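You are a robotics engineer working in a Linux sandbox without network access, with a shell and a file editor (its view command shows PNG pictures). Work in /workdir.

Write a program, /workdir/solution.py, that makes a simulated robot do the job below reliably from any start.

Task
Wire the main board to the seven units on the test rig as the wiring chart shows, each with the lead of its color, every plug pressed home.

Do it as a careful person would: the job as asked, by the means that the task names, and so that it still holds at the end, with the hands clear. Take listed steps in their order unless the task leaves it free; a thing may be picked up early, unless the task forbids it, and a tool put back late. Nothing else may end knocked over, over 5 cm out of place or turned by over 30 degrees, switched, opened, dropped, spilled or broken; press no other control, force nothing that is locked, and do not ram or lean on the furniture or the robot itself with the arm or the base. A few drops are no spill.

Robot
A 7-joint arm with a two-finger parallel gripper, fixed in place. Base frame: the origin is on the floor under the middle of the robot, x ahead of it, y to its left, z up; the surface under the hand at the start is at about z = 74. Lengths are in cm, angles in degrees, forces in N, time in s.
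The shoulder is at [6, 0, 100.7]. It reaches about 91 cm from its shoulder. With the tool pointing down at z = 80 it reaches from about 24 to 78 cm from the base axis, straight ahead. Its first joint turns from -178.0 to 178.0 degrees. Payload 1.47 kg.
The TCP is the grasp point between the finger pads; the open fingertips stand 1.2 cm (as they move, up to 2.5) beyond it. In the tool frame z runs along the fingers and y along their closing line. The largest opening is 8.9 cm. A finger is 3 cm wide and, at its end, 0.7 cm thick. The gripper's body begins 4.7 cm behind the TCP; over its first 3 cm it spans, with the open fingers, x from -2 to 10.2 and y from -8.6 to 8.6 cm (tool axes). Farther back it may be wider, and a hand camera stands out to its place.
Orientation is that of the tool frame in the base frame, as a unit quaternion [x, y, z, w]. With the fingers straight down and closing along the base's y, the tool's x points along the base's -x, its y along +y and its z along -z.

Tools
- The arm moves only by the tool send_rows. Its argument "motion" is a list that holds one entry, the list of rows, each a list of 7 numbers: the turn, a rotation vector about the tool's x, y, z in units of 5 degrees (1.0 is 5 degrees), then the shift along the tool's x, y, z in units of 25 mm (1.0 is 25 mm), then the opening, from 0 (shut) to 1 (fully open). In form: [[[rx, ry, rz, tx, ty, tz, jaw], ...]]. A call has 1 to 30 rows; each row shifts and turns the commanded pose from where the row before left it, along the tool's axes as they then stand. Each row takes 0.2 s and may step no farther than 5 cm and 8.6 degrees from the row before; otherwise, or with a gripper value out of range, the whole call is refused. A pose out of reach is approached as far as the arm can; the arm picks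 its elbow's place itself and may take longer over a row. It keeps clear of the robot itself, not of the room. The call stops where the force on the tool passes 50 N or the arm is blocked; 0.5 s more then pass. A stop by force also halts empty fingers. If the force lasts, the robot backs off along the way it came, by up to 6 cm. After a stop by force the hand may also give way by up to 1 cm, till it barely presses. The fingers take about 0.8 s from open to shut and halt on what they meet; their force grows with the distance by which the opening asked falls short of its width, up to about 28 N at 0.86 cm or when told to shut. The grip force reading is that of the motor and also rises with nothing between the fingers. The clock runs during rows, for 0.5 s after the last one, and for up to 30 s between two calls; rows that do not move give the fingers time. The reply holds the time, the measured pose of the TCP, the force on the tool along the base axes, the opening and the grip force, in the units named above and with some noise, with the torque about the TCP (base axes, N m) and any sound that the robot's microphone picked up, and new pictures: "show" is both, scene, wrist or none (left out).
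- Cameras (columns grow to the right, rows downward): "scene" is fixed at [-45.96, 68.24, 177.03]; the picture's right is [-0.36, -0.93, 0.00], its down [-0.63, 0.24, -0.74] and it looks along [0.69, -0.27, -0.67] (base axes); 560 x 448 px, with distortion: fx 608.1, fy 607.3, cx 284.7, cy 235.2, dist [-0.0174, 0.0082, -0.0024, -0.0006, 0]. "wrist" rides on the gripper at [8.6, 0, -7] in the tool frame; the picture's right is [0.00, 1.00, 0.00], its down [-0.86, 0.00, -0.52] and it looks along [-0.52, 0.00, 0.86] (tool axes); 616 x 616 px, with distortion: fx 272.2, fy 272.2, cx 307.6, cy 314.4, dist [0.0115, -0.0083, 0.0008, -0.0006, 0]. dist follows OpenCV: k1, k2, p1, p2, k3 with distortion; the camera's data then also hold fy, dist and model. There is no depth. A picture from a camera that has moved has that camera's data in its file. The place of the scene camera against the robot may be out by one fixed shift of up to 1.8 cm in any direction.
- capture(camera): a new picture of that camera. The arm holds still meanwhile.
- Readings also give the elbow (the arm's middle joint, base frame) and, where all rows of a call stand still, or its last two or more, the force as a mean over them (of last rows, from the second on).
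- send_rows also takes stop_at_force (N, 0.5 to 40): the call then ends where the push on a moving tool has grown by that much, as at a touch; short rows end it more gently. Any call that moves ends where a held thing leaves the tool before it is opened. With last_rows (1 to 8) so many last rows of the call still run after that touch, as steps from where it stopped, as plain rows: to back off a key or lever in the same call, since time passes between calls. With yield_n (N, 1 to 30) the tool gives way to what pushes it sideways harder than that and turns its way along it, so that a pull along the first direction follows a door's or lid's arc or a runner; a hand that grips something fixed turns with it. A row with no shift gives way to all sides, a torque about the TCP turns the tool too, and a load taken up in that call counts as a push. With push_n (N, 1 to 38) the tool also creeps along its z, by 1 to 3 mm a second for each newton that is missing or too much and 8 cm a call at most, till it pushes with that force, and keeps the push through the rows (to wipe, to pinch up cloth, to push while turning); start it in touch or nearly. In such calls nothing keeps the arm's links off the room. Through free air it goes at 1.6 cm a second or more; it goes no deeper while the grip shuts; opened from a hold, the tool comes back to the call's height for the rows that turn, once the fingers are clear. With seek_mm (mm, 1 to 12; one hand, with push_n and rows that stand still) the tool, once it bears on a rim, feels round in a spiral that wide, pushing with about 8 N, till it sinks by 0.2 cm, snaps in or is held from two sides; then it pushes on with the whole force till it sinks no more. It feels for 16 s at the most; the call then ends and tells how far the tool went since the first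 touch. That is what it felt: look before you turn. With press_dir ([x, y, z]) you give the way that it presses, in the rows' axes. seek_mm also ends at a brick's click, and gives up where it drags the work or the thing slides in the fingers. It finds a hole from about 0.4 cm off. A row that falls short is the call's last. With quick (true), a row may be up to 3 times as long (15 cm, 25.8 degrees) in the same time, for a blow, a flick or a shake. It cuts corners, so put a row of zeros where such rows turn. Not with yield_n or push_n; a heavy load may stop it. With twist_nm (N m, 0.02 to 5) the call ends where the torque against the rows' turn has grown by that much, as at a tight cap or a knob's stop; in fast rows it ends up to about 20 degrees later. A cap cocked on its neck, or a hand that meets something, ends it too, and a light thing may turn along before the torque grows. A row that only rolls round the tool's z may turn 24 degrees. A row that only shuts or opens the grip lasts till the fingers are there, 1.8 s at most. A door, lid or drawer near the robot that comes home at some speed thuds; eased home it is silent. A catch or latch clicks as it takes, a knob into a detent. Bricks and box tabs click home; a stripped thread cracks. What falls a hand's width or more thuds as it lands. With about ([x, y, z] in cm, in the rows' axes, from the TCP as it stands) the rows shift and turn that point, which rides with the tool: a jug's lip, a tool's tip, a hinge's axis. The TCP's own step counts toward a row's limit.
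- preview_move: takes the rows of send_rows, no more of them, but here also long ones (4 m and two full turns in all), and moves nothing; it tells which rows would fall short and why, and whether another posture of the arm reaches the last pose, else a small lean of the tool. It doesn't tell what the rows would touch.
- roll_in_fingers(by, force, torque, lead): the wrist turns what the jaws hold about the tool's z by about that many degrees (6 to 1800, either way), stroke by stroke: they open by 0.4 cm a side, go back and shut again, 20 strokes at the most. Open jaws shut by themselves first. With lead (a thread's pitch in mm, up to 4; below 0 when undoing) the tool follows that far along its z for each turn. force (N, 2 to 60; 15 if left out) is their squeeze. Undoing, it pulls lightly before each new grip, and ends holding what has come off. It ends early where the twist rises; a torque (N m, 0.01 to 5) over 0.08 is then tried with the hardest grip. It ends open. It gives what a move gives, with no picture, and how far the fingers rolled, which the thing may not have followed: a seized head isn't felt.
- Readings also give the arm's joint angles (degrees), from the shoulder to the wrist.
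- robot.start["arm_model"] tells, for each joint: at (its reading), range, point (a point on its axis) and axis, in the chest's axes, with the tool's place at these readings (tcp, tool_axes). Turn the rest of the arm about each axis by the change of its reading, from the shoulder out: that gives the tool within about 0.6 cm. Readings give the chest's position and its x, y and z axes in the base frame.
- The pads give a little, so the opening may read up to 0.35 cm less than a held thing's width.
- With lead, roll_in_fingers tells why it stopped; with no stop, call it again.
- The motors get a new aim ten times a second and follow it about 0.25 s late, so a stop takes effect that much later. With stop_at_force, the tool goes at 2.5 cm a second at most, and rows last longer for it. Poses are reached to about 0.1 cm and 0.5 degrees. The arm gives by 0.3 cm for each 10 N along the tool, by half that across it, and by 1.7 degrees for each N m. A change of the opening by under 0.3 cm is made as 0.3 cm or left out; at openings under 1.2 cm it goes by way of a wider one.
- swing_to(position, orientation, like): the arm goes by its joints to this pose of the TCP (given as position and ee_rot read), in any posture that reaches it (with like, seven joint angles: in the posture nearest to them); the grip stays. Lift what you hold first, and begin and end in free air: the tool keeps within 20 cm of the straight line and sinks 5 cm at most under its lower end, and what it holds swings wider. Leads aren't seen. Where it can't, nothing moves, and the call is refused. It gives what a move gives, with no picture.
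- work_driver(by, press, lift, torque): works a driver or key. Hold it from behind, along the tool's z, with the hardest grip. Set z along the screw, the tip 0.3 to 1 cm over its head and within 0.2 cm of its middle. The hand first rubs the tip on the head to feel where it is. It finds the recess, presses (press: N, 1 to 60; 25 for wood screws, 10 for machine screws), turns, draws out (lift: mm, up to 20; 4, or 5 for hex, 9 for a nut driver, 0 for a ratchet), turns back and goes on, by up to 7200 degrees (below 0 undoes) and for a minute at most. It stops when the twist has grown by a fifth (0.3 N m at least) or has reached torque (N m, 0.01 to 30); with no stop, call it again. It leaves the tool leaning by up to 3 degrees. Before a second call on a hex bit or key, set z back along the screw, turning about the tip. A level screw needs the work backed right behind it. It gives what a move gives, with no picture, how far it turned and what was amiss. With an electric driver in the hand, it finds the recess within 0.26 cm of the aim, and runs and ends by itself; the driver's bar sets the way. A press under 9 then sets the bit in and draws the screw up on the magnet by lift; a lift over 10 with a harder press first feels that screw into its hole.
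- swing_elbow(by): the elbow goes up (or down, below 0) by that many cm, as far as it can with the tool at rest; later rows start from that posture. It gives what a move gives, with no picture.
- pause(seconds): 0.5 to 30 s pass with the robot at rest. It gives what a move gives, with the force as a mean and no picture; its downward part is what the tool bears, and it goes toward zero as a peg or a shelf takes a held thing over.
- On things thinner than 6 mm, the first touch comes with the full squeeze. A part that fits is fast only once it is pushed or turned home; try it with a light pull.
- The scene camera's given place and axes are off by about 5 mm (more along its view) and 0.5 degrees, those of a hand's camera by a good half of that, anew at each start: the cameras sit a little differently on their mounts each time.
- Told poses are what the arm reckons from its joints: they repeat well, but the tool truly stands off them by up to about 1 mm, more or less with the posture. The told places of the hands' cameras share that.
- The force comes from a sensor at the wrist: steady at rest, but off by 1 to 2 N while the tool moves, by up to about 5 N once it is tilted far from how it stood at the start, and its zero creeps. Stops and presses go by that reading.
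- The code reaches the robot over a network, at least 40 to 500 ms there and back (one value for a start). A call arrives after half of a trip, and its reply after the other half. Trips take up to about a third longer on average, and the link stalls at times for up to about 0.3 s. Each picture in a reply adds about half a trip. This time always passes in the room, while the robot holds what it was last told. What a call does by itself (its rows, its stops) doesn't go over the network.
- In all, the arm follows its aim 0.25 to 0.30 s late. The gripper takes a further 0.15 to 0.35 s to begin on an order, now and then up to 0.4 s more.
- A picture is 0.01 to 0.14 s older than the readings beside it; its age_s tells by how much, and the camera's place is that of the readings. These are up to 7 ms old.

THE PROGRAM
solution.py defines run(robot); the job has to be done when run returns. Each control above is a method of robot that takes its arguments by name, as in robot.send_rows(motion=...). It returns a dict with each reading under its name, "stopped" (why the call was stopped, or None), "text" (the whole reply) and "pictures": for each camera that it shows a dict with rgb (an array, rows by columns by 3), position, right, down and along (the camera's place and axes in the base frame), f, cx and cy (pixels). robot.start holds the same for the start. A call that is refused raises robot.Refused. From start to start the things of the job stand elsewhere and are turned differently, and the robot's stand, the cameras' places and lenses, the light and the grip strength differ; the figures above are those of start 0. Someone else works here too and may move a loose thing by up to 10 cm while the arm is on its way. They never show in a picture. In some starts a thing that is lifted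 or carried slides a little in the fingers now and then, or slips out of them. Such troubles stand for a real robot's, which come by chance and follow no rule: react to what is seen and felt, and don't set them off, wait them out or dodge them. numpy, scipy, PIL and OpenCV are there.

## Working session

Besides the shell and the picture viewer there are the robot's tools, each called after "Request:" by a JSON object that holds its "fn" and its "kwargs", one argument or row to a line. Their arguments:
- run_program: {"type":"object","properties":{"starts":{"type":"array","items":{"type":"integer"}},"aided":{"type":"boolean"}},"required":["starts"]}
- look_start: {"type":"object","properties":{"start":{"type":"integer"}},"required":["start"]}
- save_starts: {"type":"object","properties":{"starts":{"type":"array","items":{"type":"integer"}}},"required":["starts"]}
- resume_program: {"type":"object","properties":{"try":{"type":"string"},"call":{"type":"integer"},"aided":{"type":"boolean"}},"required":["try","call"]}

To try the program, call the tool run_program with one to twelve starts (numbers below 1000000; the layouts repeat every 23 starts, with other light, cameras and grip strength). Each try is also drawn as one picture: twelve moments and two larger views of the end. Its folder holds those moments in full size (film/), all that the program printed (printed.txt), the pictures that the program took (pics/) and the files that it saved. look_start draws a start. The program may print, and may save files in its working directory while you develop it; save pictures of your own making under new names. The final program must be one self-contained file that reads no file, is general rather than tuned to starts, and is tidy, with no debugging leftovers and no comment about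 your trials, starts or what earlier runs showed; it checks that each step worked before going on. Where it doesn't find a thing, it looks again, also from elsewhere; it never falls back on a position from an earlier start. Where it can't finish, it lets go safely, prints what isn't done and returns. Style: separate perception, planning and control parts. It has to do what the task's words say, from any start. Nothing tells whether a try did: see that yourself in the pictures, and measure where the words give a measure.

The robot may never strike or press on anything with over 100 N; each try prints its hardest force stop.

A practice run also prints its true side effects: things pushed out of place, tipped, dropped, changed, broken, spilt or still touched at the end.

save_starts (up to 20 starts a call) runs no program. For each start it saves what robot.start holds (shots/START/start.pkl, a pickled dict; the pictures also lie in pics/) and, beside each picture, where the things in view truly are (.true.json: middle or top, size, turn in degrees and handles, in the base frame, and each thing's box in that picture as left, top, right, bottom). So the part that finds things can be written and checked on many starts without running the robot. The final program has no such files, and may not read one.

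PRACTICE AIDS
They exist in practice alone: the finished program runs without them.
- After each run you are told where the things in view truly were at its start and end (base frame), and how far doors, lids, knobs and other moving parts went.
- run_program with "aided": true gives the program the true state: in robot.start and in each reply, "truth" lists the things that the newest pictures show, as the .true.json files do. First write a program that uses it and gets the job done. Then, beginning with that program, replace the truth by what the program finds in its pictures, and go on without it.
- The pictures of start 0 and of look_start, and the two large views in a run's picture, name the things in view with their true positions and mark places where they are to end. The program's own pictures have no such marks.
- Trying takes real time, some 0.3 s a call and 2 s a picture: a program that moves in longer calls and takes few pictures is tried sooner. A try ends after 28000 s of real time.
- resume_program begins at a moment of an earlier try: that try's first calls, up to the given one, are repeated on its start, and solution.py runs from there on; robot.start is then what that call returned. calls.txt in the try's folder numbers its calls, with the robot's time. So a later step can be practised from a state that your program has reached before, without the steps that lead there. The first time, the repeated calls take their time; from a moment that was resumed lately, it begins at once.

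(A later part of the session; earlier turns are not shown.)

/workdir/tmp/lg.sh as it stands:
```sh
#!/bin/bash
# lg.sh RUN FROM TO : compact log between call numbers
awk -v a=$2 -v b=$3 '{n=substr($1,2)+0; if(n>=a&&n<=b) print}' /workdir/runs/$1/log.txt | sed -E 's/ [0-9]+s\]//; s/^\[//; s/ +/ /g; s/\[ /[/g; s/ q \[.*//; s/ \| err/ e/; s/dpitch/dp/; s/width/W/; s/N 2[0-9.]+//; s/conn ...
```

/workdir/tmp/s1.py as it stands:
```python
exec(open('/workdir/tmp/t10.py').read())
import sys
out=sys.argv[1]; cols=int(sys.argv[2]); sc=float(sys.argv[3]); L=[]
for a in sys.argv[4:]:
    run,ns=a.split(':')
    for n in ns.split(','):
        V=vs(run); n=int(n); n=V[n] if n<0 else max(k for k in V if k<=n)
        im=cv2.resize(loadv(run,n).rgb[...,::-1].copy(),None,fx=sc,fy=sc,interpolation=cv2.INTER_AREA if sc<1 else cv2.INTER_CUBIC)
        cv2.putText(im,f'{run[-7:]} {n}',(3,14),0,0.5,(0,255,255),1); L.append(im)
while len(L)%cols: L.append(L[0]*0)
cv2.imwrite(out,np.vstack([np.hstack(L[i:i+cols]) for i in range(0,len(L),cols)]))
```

View /workdir/tmp/a.png

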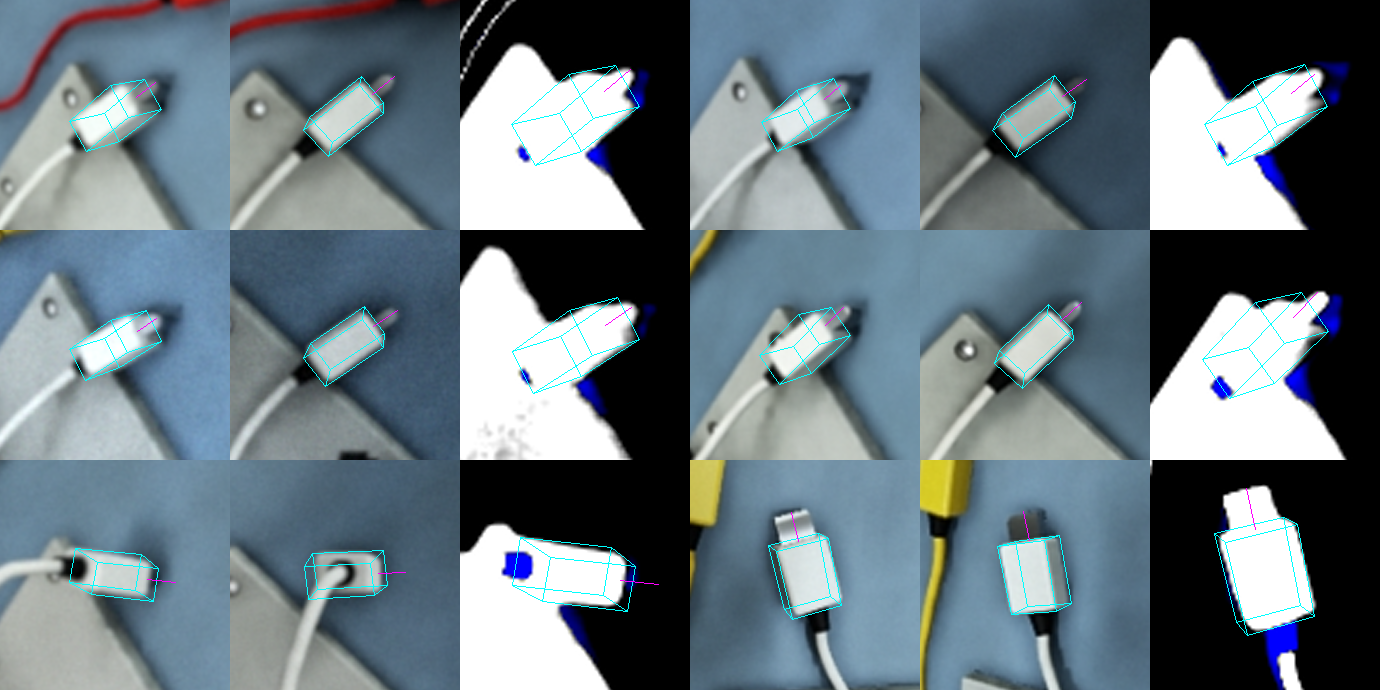

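```bash
cd /workdir && for s in 0 1 2 3 4 5 6 7 8 9 10 11; do grep -H "HOOK\|heard pop\|SHORT\|limit at" runs/021_start$s/log.txt | sed -E 's/runs.021_start//; s/.log.txt//; s/ +/ /g' | cut -c1-140; done; tmp/lg.sh 021_start0 560 606 200; sed -n '/^5[67][0-9] /p' runs/021_start0/calls.txt | head -0
```

```text
0:[463 857s] HOOK [-6.3 -2.9 15.2] [ 2.43 2.41 -3.87] [ 0.56 2.12 -1.1 ]
0:[585 1112s] > heard pop F [0.8, 0.8, 0.0] w 2.21
2:[999 1700s] > heard pop F [-1.5, 0.7, 0.0] w 2.18
2:[1248 2088s] > heard pop, pop F [-1.3, 1.0, -0.9] w 1.4
4:[709 1376s] HOOK [-12.7 -4.3 17.9] [ 0.82 0.03 -1.05] [-0.21 -1.2 -0.3 ]
5:[357 619s] > heard pop F [0.1, -0.2, 0.0] w 1.8
5:[965 1706s] > heard pop F [0.2, -0.1, 0.2] w 1.4
5:[1105 1917s] SETBACK press the arm was stopped: stopped in row 3: the force on the tool passed its limit at 50 N (the readings are from af
6:[267 490s] HOOK [-0.4 0.1 11.6] [ 0.1 -3.47 -7.33] [ 0. -0.3 0.6]
6:[835 1437s] > heard pop F [-0.1, 0.2, -0.6] w 1.2
6:[891 1530s] > heard pop F [0.2, 0.2, -0.5] w 1.4
6:[949 1627s] > heard pop F [-0.3, 0.3, -0.2] w 1.4
6:[982 1686s] > heard pop F [-0.4, 0.7, -0.8] w 1.2
7:[682 1299s] HOOK [-12.8 -5.2 17.4] [ 1.48 -0.09 -1.56] [ 1.19 2.21 -1.5 ]
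7:[792 1511s] > heard pop F [0.2, -0.2, 0.2] w 1.41
7:[873 1656s] > heard pop F [0.1, -0.3, 0.2] w 1.41
7:[908 1720s] > heard pop F [-0.3, -0.2, -0.1] w 1.21
7:[993 1869s] > heard pop F [0.3, -0.3, 0.0] w 1.41
8:[491 883s] > heard pop F [1.0, -0.1, 0.9] w 1.8
9:[360 1017s] > heard pop F [0.0, -0.2, 0.3] w 1.89
9:[433 1129s] HOOK [-13.2 6.9 14.5] [ 1.78 -1.92 -4.34] [ 1.84 -1.13 -1.2 ]
10:[382 723s] SETBACK press the arm was stopped: stopped in row 4: the force on the tool passed its limit at 50 N (the readings are from aft
11:[295 547s] HOOK [-9.5 6.7 11.7] [ 0.06 -2.49 -7.21] [ 0.6 0. -0.2]
11:[607 1110s] HOOK [12.9 2.1 11.7] [ 3.85 0.01 -7.22] [ 0.3 0.1 -2.5]
11:[609 1114s] HOOK [12.9 -0.2 10.2] [ 0.89 0.02 -0.03] [ 0.1 2.1 -1.1]
11:[611 1117s] HOOK [12.9 -0.1 11.5] [ 3.92 0. -7.37] [ 0.3 1.1 -2.1]
11:[648 1197s] > heard pop F [0.3, -0.1, -0.6] w 1.2
564 grasped lean 68 w 1.4 open 3.0 tipx -0.59 W 1.39  e [-0. 0.01 -0.01] dp 0
567 carried side 180 w 1.39 e [0. 0.01 0.06] dp -1
582 press 1.01/0 0.86/3 0.72/6 0.61/8 0.52/11 0.47/14 0.08/11snap 0.07/16 0.05/20
582 HOME off [-0. -0.04 -0.09]
585 > heard pop F [0.8, 0.8, 0.0] w 2.21
597 swing [49. -47. -34. 133. 28. -27. -69.] off 29.0 None
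604 check reJ q0.6 h0.10(0.0/3) puJ q0.6 h0.18(0.1/6) puU q0.5 h0.03(0.1/3) yeJ q0.8 h0.00(0.0/3) yeU q0.1 h0.26(0.0/4) whJ q0.2 h0.08(0.1/5) whU q0.0 h-0.21 grJ q0.6 h0.13 grU q0.8 h-0.10 | proud [] 
604 == other_end white
```

```bash
cd /workdir && python tmp/s1.py tmp/a.png 3 0.75 021_start0:563,604,600 021_start2:1012,1008,1004
```

```text
(no output)
```

View /workdir/tmp/a.png

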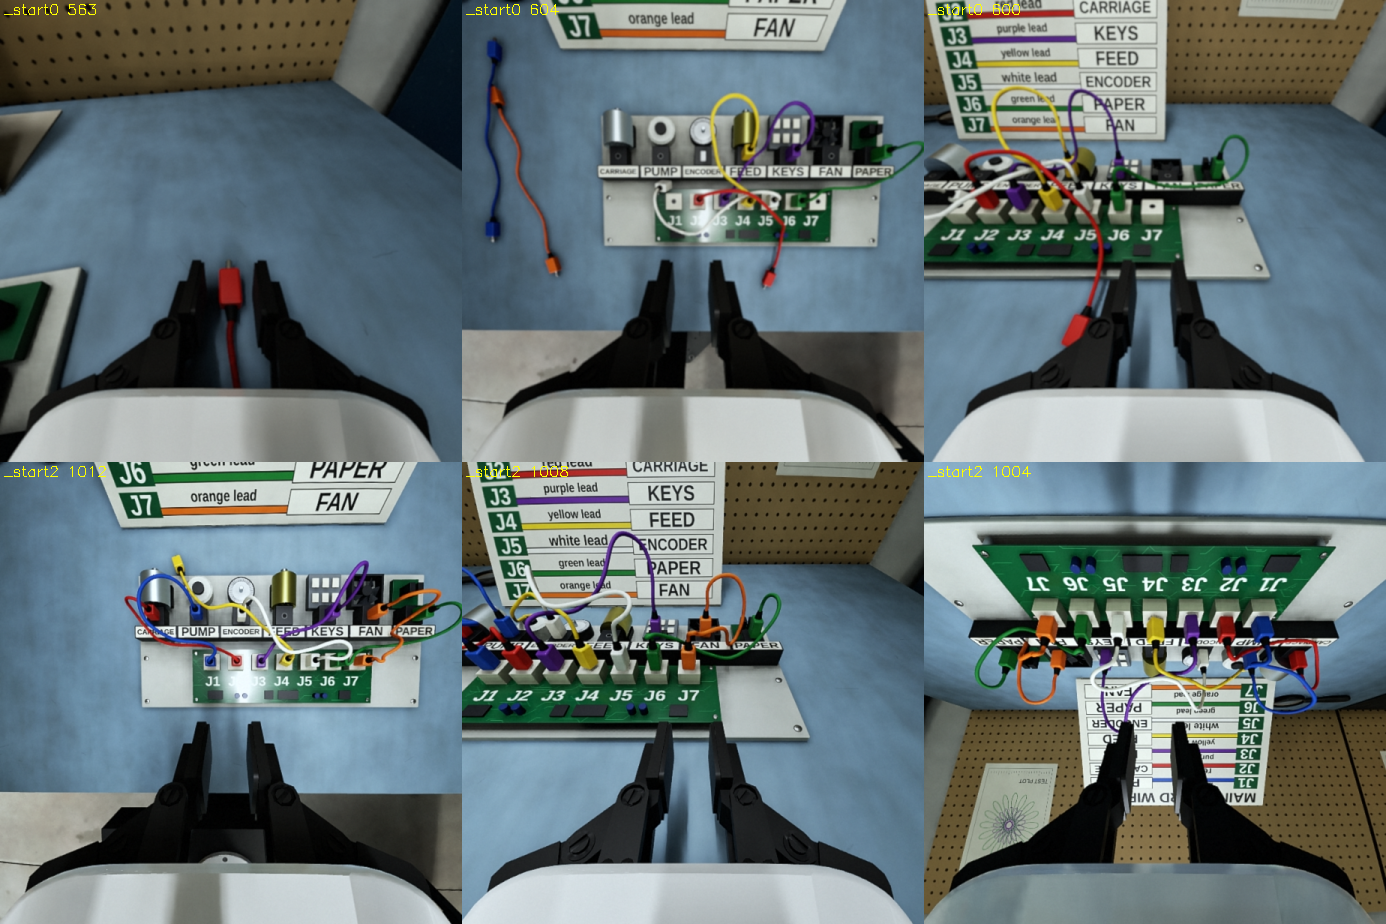

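```bash
cd /workdir && tmp/lg.sh 021_start2 575 1000 210 | awk '/press/{c++; if(c>6&&c<28) next} {print}' | cut -c1-200 | head -70; awk '$1>=905&&$1<=935' runs/021_start2/calls.txt | head -0; tail -5 runs/021_start2/calls.txt
```

```text
581 grasped lean 66 w 1.4 open 3.0 tipx -0.97 W 1.4  
583 carried side -90 w 1.4 
601 press 1.46/1 1.27/4 1.19/7 1.12/11 1.04/16 0.99/19 0.95/24 0.60/17r-4 0.60/21 0.55/24r-4 0.51/27r-4 0.54/30r-4
622 press 0.90/4 0.75/7 0.71/13 0.70/18 0.58/22 0.45/17r-4 0.41/21 0.25/19r-4 0.23/25 0.12/25r-4 0.10/28r-4 0.22/23r+8 0.31/21r+6 0.44/21r+5 0.52/20r+5 0.40/21r-8 0.39/26 0.39/31
626 holds True
626 IN off [-0.31 0.03 -0.49]
646 press 1.22/-0 1.08/3 1.05/7 1.02/11 1.00/14 0.87/14 0.86/17 0.86/20 0.76/21 0.55/19r-4 0.47/27 0.36/29r-4 0.31/34r-4
646 SETBACK peck the plug did not go into its socket w 1.4
653 == other_end orange
659 inspect orange [1.5 -7.1 1.9] [-20. 56. 66.] h 0.0 
668 grasped lean 68 w 1.4 open 3.0 tipx -0.54 W 1.4  
670 carried side -90 w 1.4 
690 press 1.49/-0 1.17/-0 1.09/2 0.99/5 0.96/7 0.84/10 0.72/11 0.68/14 0.62/17 0.55/22 0.45/24r-4 0.41/27r-4 0.40/28r-4 0.43/29r-4
705 press 1.22/0 1.02/3 0.92/5 0.85/8 0.71/11 0.63/14 0.60/17 0.57/22 0.42/21r-4 0.46/23r-4 0.41/26r-4 0.43/28r-4
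713 press 0.54/0 0.54/4 0.53/10 0.53/14 0.52/18
927 SETBACK peck the plug did not go into its socket w 1.4
934 == other_end orange
941 inspect orange [1.6 -7.2 2.1] [-27. 70. 39.] h 0.0 
950 grasped lean 40 w 1.4 open 3.0 tipx -1.04 W 1.4  
950 == lay_down orange
952 carried side -63 w 1.4 
955 == other_end orange
961 inspect orange [14.9 -11.1 1.3] [-24. 13. 53.] h 0.0 
973 grasped lean 55 w 1.4 open 3.0 tipx -0.91 W 1.4  
975 carried side -90 w 1.4 
993 HOME off [-0.18 0.05 0.06]
999 > heard pop F [-1.5, 0.7, 0.0] w 2.18
1355 2093.9 s send_rows
1356 2094.0 s capture
1357 2096.7 s send_rows
1358 2098.1 s send_rows
1359 2100.3 s send_rows
```

```bash
cd /workdir; ls; wc -l src/*; cat mk.sh; ls runs | tail -30
```

```text
__pycache__
mk.sh
pics
runs
shots
solution.py
src
src_013
src_015
src_018
src_021
start0
tmp
  110 src/a_geom.py
   99 src/b1_view.py
  101 src/b2_rig.py
   83 src/b3_chart.py
  273 src/b4_plug.py
  187 src/c_kin.py
  305 src/c_plan.py
  166 src/d_arm.py
  562 src/e_job.py
 1886 total
#!/bin/bash
# usage: mk.sh [dev]
cd /workdir; cat src/[a-e]*.py > solution.py; [ -n "$1" ] && cat tmp/$1.py >> solution.py; python -m py_compile solution.py && wc -l solution.py
017_start8
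018_start4
019_start0
019_start1
019_start10
019_start11
019_start2
019_start3
019_start4
019_start5
019_start6
019_start7
019_start8
019_start9
020_start0
020_start3
020_start5
020_start8
021_start0
021_start1
021_start10
021_start11
021_start2
021_start3
021_start4
021_start5
021_start6
021_start7
021_start8
021_start9
```

```bash
cd /workdir; cat src/e_job.py
```

```text
# ---------------------------------------------------------------- control: the job

# Places on the bench, in the rig's frame, over which loose leads are looked for.
SIDES, STRIP = ((-36, 6), (36, 6)), (0, -10)
SEARCH_SPOTS = SIDES + (STRIP, (-48, -8), (48, -8), (-44, 24), (44, 24))
# A seated plug that stands this much higher than most is pressed again.
PROUD = 0.19
# How a hand that has caught on a cord tries to get free: a heading in the rig's frame to step to, and a roll.
ESCAPES = ((-90, 0), (180, 0), (0, 35), (0, 0), (-90, -70), (180, 0), (-90, 35))
MOST_STEPS = 16

Sighting = namedtuple("Sighting", "pose crowded")


class Record:
    """What is known of one lead."""

    def __init__(self):
        self.buried = 0.0       # how much of its cord lies under others
        self.steps = 0          # steps in all
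        self.begin()

    def begin(self):
        """Starts afresh when one of its plugs has gone in or come out."""
        self.plugs = []         # sightings of its free plugs
        self.tries = 0          # steps since then
        self.laid = 0           # how many of these laid it down anew
        self.stuck = 0          # setbacks in a row


class Bench:
    """Looks at the bench and keeps what is known of it."""

    def __init__(self, arm, room):
        self.arm, self.room = arm, room
        self.rig, self.mount, self.leads = None, None, []
        self.seated = {}        # socket: the pose of the plug in it
        self.records = {colour: Record() for colour in (*HUES, "white")}

    def look(self):
        return View(self.arm.picture(), self.mount, self.rig)

    def view(self, target, distance, side=90, tilt=-10, rolls=(0,)):
        """A picture of a place in the rig's frame, from about the direction asked for."""
        facing = heading(self.rig.R[:, 0]) + side
        self.arm.reach_any([gaze(self.rig.out(target), distance + back, facing + aside, tilt + lean, above=15, roll=roll)]
                           for back in (0, 5) for aside in (0, 25, -25) for lean in (0, -12, 12) for roll in rolls)
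        return self.look()

    def find_rig(self, views):
        """Finds the rig and the chart roughly, in these views or else in new ones."""
        for bearing in (0, 40, -40, None):
            self.rig, score = max([(locate_board(view)) for view in views] + [(None, 0)], key=lambda item: item[1])
            if score > 0.3:
                break
            if bearing is None:
                raise Setback("the main board was not found")
            self.arm.reach_any([[gaze(above(45 * level(bearing), 0), 48, bearing, -10)]])
            views = [View(self.arm.picture(camera)) for camera in ("wrist", "scene")]
        furnish(self.room, self.rig)
        chart, score = max((locate_chart(view, self.rig) for view in views), key=lambda item: item[1])
        if score > 0.65:
            put_chart(self.room, chart, 3.0)
        else:
            self.room.put("chart", self.rig.at([0, 14, 0]).turned([1, 0, 0], 60), [-32, 0, -12], [32, 34, 0])

    def survey(self, views, aside):
        """Measures the rig and the camera's mount, and reads the chart; `aside` shifts the viewpoints."""
        self.find_rig(views)
        top = self.view([aside, 3, 3.7], 24, tilt=-12 + aside)
        self.rig, score = align_row(top, self.rig)
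        if score < 0.4:
            raise Setback("the board's sockets were not found")
        front = self.view([aside, 22, 13], 36 - abs(aside) / 2, tilt=-35)
        sides = [self.view([0, 3, 3.7], 22, side + 3 * aside, 25) for side in (0, -90)]
        self.rig, self.mount, slots, agreeing = calibrate([top] + sides, self.rig)
        if agreeing < 3:
            raise Setback("the views of the sockets disagree")
        furnish(self.room, self.rig)
        front.camera = front.told @ self.mount
        chart, score = locate_chart(front, self.rig)
        wiring, sureness = read_chart(front, chart, top, self.rig)
        if score < 0.55 or sureness < 0.2:
            raise Setback("the chart could not be read")
        put_chart(self.room, chart, 0.3)
        self.leads = [Lead(colour, FLAT_BODY if slots[board] + slots[COUNT + place] > 0 else ROUND_BODY, board, COUNT + place)
                      for board, (colour, place) in enumerate(wiring)]

    def in_the_open(self, place, view):
        """Whether a place is on the bench, off the rig, and not hidden from this view."""
        along, away, _ = self.rig.into(place)
        sight = place + np.linspace(0, 1, 40)[:, None] * (view.camera.p - place)
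        return abs(along) < 64 and -26 < away < 42 and self.room.box_gap(sight).min() > 0

    def ends(self, lead):
        """The sockets in which the lead's plugs are seated."""
        return [socket for socket in (lead.board, lead.unit) if socket in self.seated]

    def loose(self, but=None):
        return [lead for lead in self.leads if not self.ends(lead) and lead is not but]

    def scan(self, spot):
        """Updates what is known of the loose leads round a place on the bench."""
        view = self.view([*spot, 0], 39, tilt=-18)
        for lead in self.loose():
            record, others = self.records[lead.colour], self.loose(but=lead)
            seen = lying_plugs(view, lead, self.in_the_open)
            elsewhere = [plug for plug in record.plugs if np.linalg.norm(self.rig.into(plug.pose.p)[:2] - spot) > 22
                         and all(np.linalg.norm(plug.pose.p - pose.p) > 11 for pose in seen)]
            record.plugs = ([Sighting(pose, crowded(view, pose, others)) for pose in seen] + elsewhere)[:2]
            if len(seen) == 2:
                record.buried = buried_length(view, lead, seen, others)

    def search(self, lead):
        """Looks for a loose lead anew: where it was last seen, all over the bench, and on the rig."""
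        record = self.records[lead.colour]
        last = [self.rig.into(plug.pose.p)[:2] for plug in record.plugs]
        spots = sorted(SEARCH_SPOTS, key=lambda spot: np.linalg.norm(np.mean(last, axis=0) - spot) if last else spot != STRIP)
        record.plugs, record.buried = [], 0.0
        for count, spot in enumerate(dict.fromkeys([spots[0], STRIP] + spots)):
            with contextlib.suppress(Setback):
                self.scan(spot)
            if len(record.plugs) >= (1 if count else 2):
                return
        for along in (0, -14, 14):
            with contextlib.suppress(Setback):
                plug = self.inspect(lead, self.rig.out([along, 4, 3]), heading(-self.rig.R[:, 1]), lambda point: True)
                if plug is not None:
                    return record.plugs.append(Sighting(plug, False))
        raise Setback(f"the {lead.colour} lead was not found")

    def inspect(self, lead, place, side, allowed):
        """The exact pose of the lead's plug near a place, from two close views; None if there is none."""
        def possible(point, view):
            return allowed(point) and (on_rig(self.rig, point) or self.in_the_open(point, view))

        for _ in range(3):
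            way = self.arm.reach_any(stereo_ways(place, side))
            views = [self.look()]
            self.arm.move(way[1:])
            views.append(self.look())
            found = standing_plugs(views, lead, possible)
            if not found:
                side += 50
            elif np.linalg.norm(found[0].p - place) < 8:
                return found[0]
            else:
                place = found[0].p
        return None

    def loose_plug(self, lead, seen):
        """The exact pose of a loose lead's plug that was seen from afar; it may have been moved since."""
        side = heading(seen.R[:, 2]) + 30 * (self.records[lead.colour].tries % 3)
        plug = self.inspect(lead, seen.p, side, lambda point: np.linalg.norm(point - seen.p) < 12)
        if plug is None:
            raise Setback(f"the {lead.colour} plug is not where it was")
        return plug

    def free_plug(self, lead):
        """The exact pose of a half-connected lead's free plug, in front of the rig or on it; None if it isn't found."""
        record, anchor = self.records[lead.colour], self.seated[self.ends(lead)[0]]
        along = self.rig.into(anchor.p)[0]
        outward = np.sign(anchor.R[:, 0] @ self.rig.R[:, 0] + 0.3 * np.sign(along + 1))
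        spots = [(along - 14 * outward, -13, 1), (along + 12 * outward, -13, 1), (along - 9, 3, 3), (along + 9, 3, 3)]
        for place in [plug.pose.p for plug in record.plugs[:1]] + list(self.rig.out(spots)):
            with contextlib.suppress(Setback):
                plug = self.inspect(lead, place, heading(place - anchor.p) + 40 * (record.tries % 3),
                                    lambda point: 2.5 < np.linalg.norm(point - anchor.p) < 32)
                if plug is not None:
                    record.plugs = [Sighting(plug, False)]
                    return plug
        record.plugs = []
        return None

    def clutter(self, lead):
        """The room in detail, with the other leads' loose plugs in it."""
        room = in_detail(self.room, self.rig)
        for other in self.loose(but=lead):
            for index, plug in enumerate(self.records[other.colour].plugs):
                put_plug(room, (other.colour, index), other, plug.pose)
        return room

    def tail(self, lead, plug):
        """Where a loose lead's other plug is."""
        others = [other.pose.p for other in self.records[lead.colour].plugs if np.linalg.norm(other.pose.p - plug.p) > 11]
        return others[0] if others else plug.out([0, 0, -28])

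    def enter(self, lead, socket, plug):
        self.seated[socket] = plug
        put_plug(self.room, socket, lead, plug)
        if len(self.ends(lead)) == 2:
            put_arch(self.arm.planner.arches, self.rig, lead)
        self.records[lead.colour].begin()

    def strike(self, lead, socket):
        del self.seated[socket], self.room.boxes[socket]
        self.records[lead.colour].begin()

    def check(self):
        """Looks at the seated plugs. Those that have come out are struck off; those that stand proud are returned."""
        views = []
        for along, distance, tilt in ((-11, 24, -56), (0, 24, -56), (11, 24, -56), (8, 30, -12), (-8, 30, -12)):
            with contextlib.suppress(Setback):
                views.append(self.view([along, 2.5, 5], distance, tilt=tilt, rolls=(0, 180, 90, -90)))
        if len(views) < 2:
            raise Setback("the plugs could not be checked")
        mouths = [(index, slot) for view in views for index, _, slot in spot_mouths(view, self.rig, 0.2)]
        heights = []
        for lead in self.leads:
            for socket in self.ends(lead):
                pose, quality = fit_seated(views, lead, self.seated[socket])
                least = 0.0 if lead.colour != "white" else 0.08 if socket >= COUNT else -1.0
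                if quality < least or (socket, lead.body is FLAT_BODY) in mouths:
                    self.strike(lead, socket)
                else:
                    heights.append((pose.p[2] - self.seated[socket].p[2], lead, socket))
        usual = np.median([0] + [height for height, _, _ in heights])
        return [(lead, socket) for height, lead, socket in heights if height > usual + PROUD]


class Hand:
    """Takes, carries, plugs in and lets go of one plug at a time."""

    def __init__(self, arm, bench):
        self.arm, self.bench = arm, bench
        self.grip = None        # while a plug is in the fingers
        self.trail = []         # the tool's poses since it took the plug off the bench

    def plans(self, lead, plug, manner, ways_for):
        """Grips on a plug, each with a whole tool path that the arm can follow, the safest first."""
        candidates = grips(lead, plug, manner, self.bench.clutter(lead))[:10]
        for reserve, grip in itertools.product((1.5, 0.4), candidates):
            tool = grip.plug @ grip.hold
            if not len(self.arm.planner.starts(self.arm.q, [tool.moved(8 * UP), tool], reserve)):
                continue
            for way in itertools.islice(ways_for(grip), 5):
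                path = [tool.moved(8 * UP), tool] + tool_path(grip, way)
                if len(self.arm.planner.starts(self.arm.q, [raised(tool)] + path, reserve)):
                    yield grip, path, reserve

    def take(self, lead, plug, manner, ways_for):
        """Takes a free plug in a grip and posture that suit one of the ways; tells whether there are any."""
        for grip, path, reserve in itertools.islice(self.plans(lead, plug, manner, ways_for), 4):
            self.arm.opening = grip.opening
            if self.arm.reach(path, reserve):
                self.grasp(lead, grip)
                return True
        return False

    def grasp(self, lead, grip):
        """Closes in on a free plug, following it if it has shifted, and shuts the fingers on it."""
        def followed():
            seen = follow_plug(self.bench.look(), lead, grip.plug, grip.width)
            if on_rig(self.bench.rig, grip.plug.p):
                return grip
            if seen is None:
                raise Setback(f"the {lead.colour} plug is not where it was")
            return grip._replace(plug=seen)

        self.arm.move([(grip.plug @ grip.hold).moved(2.4 * UP)], step=2.0)
        grip = followed()
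        if self.arm.feel(grip.plug @ grip.hold, 0.5, 8):
            raise Setback(f"something is in the way of the {lead.colour} plug")
        grip = followed()
        offset = (grip.plug @ grip.hold).inverse() @ self.arm.pose
        if np.linalg.norm(offset.p) > 0.2 or angle_between(offset.R, np.eye(3)) > 6:
            self.arm.move([grip.plug @ grip.hold])
        self.arm.jaws(0)
        self.confirm(lead, grip, 0.17)
        self.trail = [self.arm.pose]

    def take_seated(self, lead, socket, ways_for):
        """Takes hold of a plug in its socket, in a grip and posture that suit one of the ways."""
        for grip in seated_grips(self.bench.rig, lead, socket, self.bench.room):
            tool, self.arm.opening = grip.plug @ grip.hold, grip.opening
            if any(self.arm.reach([tool.at([0, 0, -6]), tool] + tool_path(grip, way)) for way in ways_for(grip)):
                if self.arm.feel(tool, 0.5, 8):
                    self.draw_back()
                    self.arm.rise()
                    continue
                self.arm.clasp(grip.width)
                return self.confirm(lead, grip, 0.7)
        raise Setback(f"the arm finds no grip on the seated {lead.colour} plug")

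    def confirm(self, lead, grip, tolerance):
        """Makes sure that the fingers have shut on the plug as meant."""
        if not -0.17 < self.arm.width - grip.width < tolerance:
            raise Setback(f"the fingers did not close squarely on the {lead.colour} plug")
        self.grip = squared(grip, self.arm.pose)

    def carry(self, ways):
        """Takes the held plug along a way that the arm can follow, to just over its end, and returns that end."""
        ways = list(ways)
        for reserve, way in itertools.product((0.0, -1.5), ways):
            path = tool_path(self.grip, way)
            if self.arm.can_follow(path, reserve):
                poses = subdivide(self.arm.pose, path[:len(way) - 1], 2.2, 7.0)
                try:
                    self.arm.move(poses)
                finally:
                    if self.trail:
                        self.trail += poses[:np.argmin([apart(pose, self.arm.pose) for pose in poses]) + 1]
                if not self.holding():
                    raise Setback("the plug slipped from the fingers")
                return way[-1]
        raise Setback("the arm finds no way on with the plug")

    def holding(self):
        return self.grip is not None and self.arm.width > self.grip.width - 0.25

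    def peck(self, seat, tool):
        """Tries the held plug's pin on the socket till it sinks in and is fast; tells whether it snapped home."""
        tip, clear = self.grip.hold.into(PIN_TIP), UP * (self.arm.pose.p[2] - tool.p[2])
        for offset in pecks():
            aim = tool.moved(seat.R[:, :2] @ offset)
            self.arm.move([self.arm.pose.moved(UP * (aim.p + clear - self.arm.pose.p)), aim.moved(clear)])
            heard = len(self.arm.sounds)
            sunk = self.arm.press(tip, aim.out(tip), seat.R[:, 0])
            if "snap" in self.arm.sounds[heard:]:
                return True
            if sunk > 0.4 and self.arm.holds_fast():
                return False
            if sunk > 0.3 or not self.holding():
                break
        raise Setback("the plug did not go into its socket")

    def insert(self, seat, seated=False):
        """Puts the held plug into its socket.

        One that is in but not home is drawn out again, and its pin sweeps away any cord that lies under it."""
        arm, tool, room = self.arm, pressing_pose(seat, self.grip), in_detail(self.bench.room, self.bench.rig)
        over = tool.moved(UP * (PIN_LENGTH + 1.0))
        for again in (seated, True, True):
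            if again:
                arm.move([arm.pose.moved(UP * (over.p - arm.pose.p)), over], step=0.4)
            else:
                arm.move([*winding(seat, self.grip, room, np.linspace(8.0, 2.0, 21)), over], step=2.5)
            arm.feel(tool.moved(UP * 0.3), 0.16, 3)
            touch = max(arm.pose.p[2] - tool.p[2], PIN_LENGTH - 0.1)
            arm.move([tool.moved(UP * (touch + 0.3))])
            if again:
                arm.move([*winding(seat, self.grip, room, touch + np.r_[np.full(9, 0.22), np.linspace(0.5, 1.5, 8)]),
                          tool.moved(UP * (touch + 0.3))], step=1.0)
            if self.peck(seat, tool):
                return

    def reseat(self, lead, socket):
        """Takes a plug that is not home in its socket and puts it in anew."""
        self.take_seated(lead, socket, lambda grip: [[grip.plug]])
        self.insert(self.grip.plug, seated=True)
        self.let_go()

    def let_go(self):
        """Leaves a plug that stands upright."""
        self.arm.jaws(self.arm.width + 0.8)
        self.grip, self.trail = None, []
        self.draw_back()
        self.arm.rise()

    def among_cords(self):
        tool = self.arm.pose
        return bool(self.bench.seated) and on_rig(self.bench.rig, tool.p) and tool.p[2] < BENCH_Z + 14 and tool.R[2, 2] < -0.6

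    def draw_back(self, height=CORD_HEIGHT):
        """Draws the hand out from among the cords. Where it catches on one, it eases off and steps aside."""
        arm = self.arm
        arm.move([arm.pose.at([0, 0, -4])], step=1.5)
        lowest = arm.pose.p[2]
        for side, roll in ESCAPES:
            if not arm.feel(withdrawal(arm.pose, height)[0], 0.3, 3.5):
                break
            aside = self.bench.rig.R @ level(side)
            arm.move([arm.pose.at([0, 0, np.clip(arm.pose.p[2] - lowest, 0.5, 3)])], step=1.0)
            if arm.feel(arm.pose.moved(4 * aside).turned(UP, roll), 0.3, 3.5):
                arm.move([arm.pose.moved(-0.8 * aside)])

    def set_down(self, tool):
        """Lowers the held plug onto the bench, lets go and lifts the hand."""
        self.arm.feel(tool, 0.5, 4)
        self.arm.jaws(self.arm.width + 1.6)
        self.grip, self.trail = None, []
        self.arm.move([self.arm.pose.moved(3 * UP), raised(self.arm.pose.moved(3 * UP))], step=3.0)

    def recover(self):
        """After a setback: a held plug goes back where it came from, and the hand goes up."""
        with contextlib.suppress(Setback):
            if self.holding() and self.trail:
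                if len(self.trail) > 1:
                    self.arm.move([self.arm.pose.moved(2 * UP)], step=1.0)
                    if self.among_cords():
                        self.draw_back(min(CORD_HEIGHT, self.trail[-1].p[2] - BENCH_Z))
                    self.arm.move(self.trail[:0:-1])
                return self.set_down(self.trail[0])
        with contextlib.suppress(Setback):
            if self.holding() and self.arm.pose.p[2] > BENCH_Z + 10:
                self.arm.feel(Pose(above(self.arm.pose.p, 3), self.arm.pose.R), 0.5, 4)
        with contextlib.suppress(Setback):
            if self.arm.opening < self.arm.width:
                self.arm.jaws(max(self.arm.width + 1.0, 2.4))
            self.grip, self.trail = None, []
            self.arm.move([self.arm.pose.moved(1.5 * UP)], step=1.0)
            if self.among_cords():
                self.draw_back()
            self.arm.rise()


class Job:
    """Surveys the rig and connects the leads one by one."""

    def __init__(self, robot):
        self.start_views = [View(picture) for picture in robot.start["pictures"].values()]
        self.room = Room()
        self.arm = Arm(robot, self.room)
        self.bench = Bench(self.arm, self.room)
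        self.hand = Hand(self.arm, self.bench)

    def plug_in(self, lead, socket, ways_for):
        seat = self.hand.carry(ways_for(self.hand.grip))
        self.hand.insert(seat)
        self.bench.enter(lead, socket, seat)
        self.hand.let_go()

    def lay_down(self, lead, ways_for):
        """Lays the held plug down in front of the rig, from where it is easy to take."""
        record, end = self.bench.records[lead.colour], self.hand.carry(ways_for(self.hand.grip))
        self.hand.set_down(end @ self.hand.grip.hold)
        record.plugs, record.laid = [Sighting(end, False)], record.laid + 1

    def connect_board(self, lead):
        """Plugs a loose lead into the board, or lays it out first where neither plug can go there directly."""
        bench, record = self.bench, self.bench.records[lead.colour]
        if record.tries or not record.plugs:
            bench.search(lead)

        def lifted(grip):
            return hoist(bench.rig, grip.plug, bench.tail(lead, grip.plug))

        def to_board(grip):
            return ways_to_board(bench.rig, lead, grip, lifted(grip), self.room, record.laid < 2)

        def to_bench(grip):
            return ways_to_bench(bench.rig, lead, grip, lifted(grip))

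        plugs = sorted(record.plugs, key=lambda plug: (plug.crowded, (-1) ** (record.tries // 2) * -plug.pose.R[:, 2] @ plug.pose.p))
        options = [(plug, to_plug_in(plug.pose), to_board) for plug in plugs
                   if (plug.crowded and not record.laid) == (record.stuck % 3 == 2)]
        options += [(plug, to_carry(plug.crowded), to_bench) for plug in plugs]
        for plug, manner, ways_for in options:
            if any(self.hand.plans(lead, plug.pose, manner, ways_for)):
                if self.hand.take(lead, bench.loose_plug(lead, plug.pose), manner, ways_for):
                    return self.plug_in(lead, lead.board, to_board) if ways_for is to_board else self.lay_down(lead, to_bench)
        raise Setback(f"no plug of the {lead.colour} lead can be taken")

    def connect_other_end(self, lead, anchor):
        """Takes a half-connected lead's free plug to its socket, or else to a better place, or else starts over."""
        bench, record = self.bench, self.bench.records[lead.colour]
        socket = lead.board + lead.unit - anchor

        def across(grip):
            return ways_across(bench.rig, lead, grip, anchor, socket, self.room, record.laid < 3)

        def aside(grip):
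            return ways_aside(bench.rig, lead, grip, anchor)

        plug = bench.free_plug(lead) if record.tries % 10 < 9 else None
        if plug is not None:
            if record.stuck % 3 < 2 and self.hand.take(lead, plug, to_plug_in(plug), across):
                return self.plug_in(lead, socket, across)
            if self.hand.take(lead, plug, to_carry(record.tries % 2), aside):
                return self.lay_down(lead, aside)
        if record.stuck < 2 and record.tries < 9:
            raise Setback(f"the free {lead.colour} plug cannot be taken")
        self.start_over(lead, anchor)

    def start_over(self, lead, socket):
        """Pulls a half-connected lead out again and lays it out in front of the rig."""
        def to_bench(grip):
            return ways_to_bench(self.bench.rig, lead, grip, hoist(self.bench.rig, grip.plug, grip.plug.p))

        self.hand.take_seated(lead, socket, to_bench)
        self.bench.strike(lead, socket)
        self.lay_down(lead, to_bench)

    def next_lead(self):
        """A half-connected lead comes first. Flat plugs need free sockets to their left, so their leads go next,
        from the rightmost unit on. The round ones then fill the board's row from its middle outward."""
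        bench = self.bench

        def order(lead):
            record = bench.records[lead.colour]
            in_front = any(abs(bench.rig.into(plug.pose.p)[0]) < 17 for plug in record.plugs)
            hindered = record.buried > 0.25 or all(plug.crowded for plug in record.plugs)
            outward = 0 if in_front else 1 + abs(lead.board - COUNT // 2) + 0.8 * hindered
            return not bench.ends(lead), record.tries // 6, -lead.unit if lead.body is FLAT_BODY else outward

        return min((lead for lead in self.unfinished() if bench.records[lead.colour].steps < MOST_STEPS),
                   key=order, default=None)

    def unfinished(self):
        return [lead for lead in self.bench.leads if len(self.bench.ends(lead)) < 2]

    @contextlib.contextmanager
    def attempt(self, subject):
        """Runs a step; after a setback the hand lets go safely."""
        try:
            yield
        except (Setback, np.linalg.LinAlgError) as setback:
            print(f"{subject}: {setback}")
            self.hand.recover()

    def connect_all(self):
        bench, stale = self.bench, set(SIDES)
        while (lead := self.next_lead()) is not None:
            record, ends, heard = bench.records[lead.colour], bench.ends(lead), len(self.arm.sounds)
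            if stale and not ends:
                with self.attempt("bench"):
                    bench.scan(stale.pop())
                continue
            places = [bench.rig.into(plug.pose.p)[0] for plug in record.plugs] if not ends else []
            stale |= {side for side in SIDES if any(abs(along - side[0]) < 18 for along in places)}
            laid = record.laid
            with self.attempt(f"{lead.colour} lead"):
                self.connect_other_end(lead, ends[0]) if ends else self.connect_board(lead)
            record.steps += 1
            if ends == bench.ends(lead):
                record.tries += 1
                record.stuck = record.stuck + 1 if record.laid == laid else 0
            if "pop" in self.arm.sounds[heard:]:
                with self.attempt("check"):
                    bench.check()

    def finish(self):
        """Connects all leads, then checks and mends till every plug is home; returns the plugs that are not."""
        proud = []
        for _ in range(4):
            for lead, socket in sorted(proud, key=lambda item: -item[1]):
                with self.attempt(f"{lead.colour} plug"):
                    self.hand.reseat(lead, socket)
            self.connect_all()
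            with self.attempt("check"):
                proud = self.bench.check()
                if not proud and self.next_lead() is None:
                    break
        return proud

    def work(self):
        for aside in (0, 5, -5, 9):
            with self.attempt("rig"):
                self.bench.survey(self.start_views if aside in (0, 5) else [], aside)
                break
        else:
            return print("Not done: no lead is connected.")
        for lead, socket in self.finish():
            print(f"Not sure: a {lead.colour} plug may not be quite home.")
        for lead in self.unfinished():
            print(f"Not done: the {lead.colour} lead from J{lead.board + 1}.")


def run(robot):
    Job(robot).work()
```

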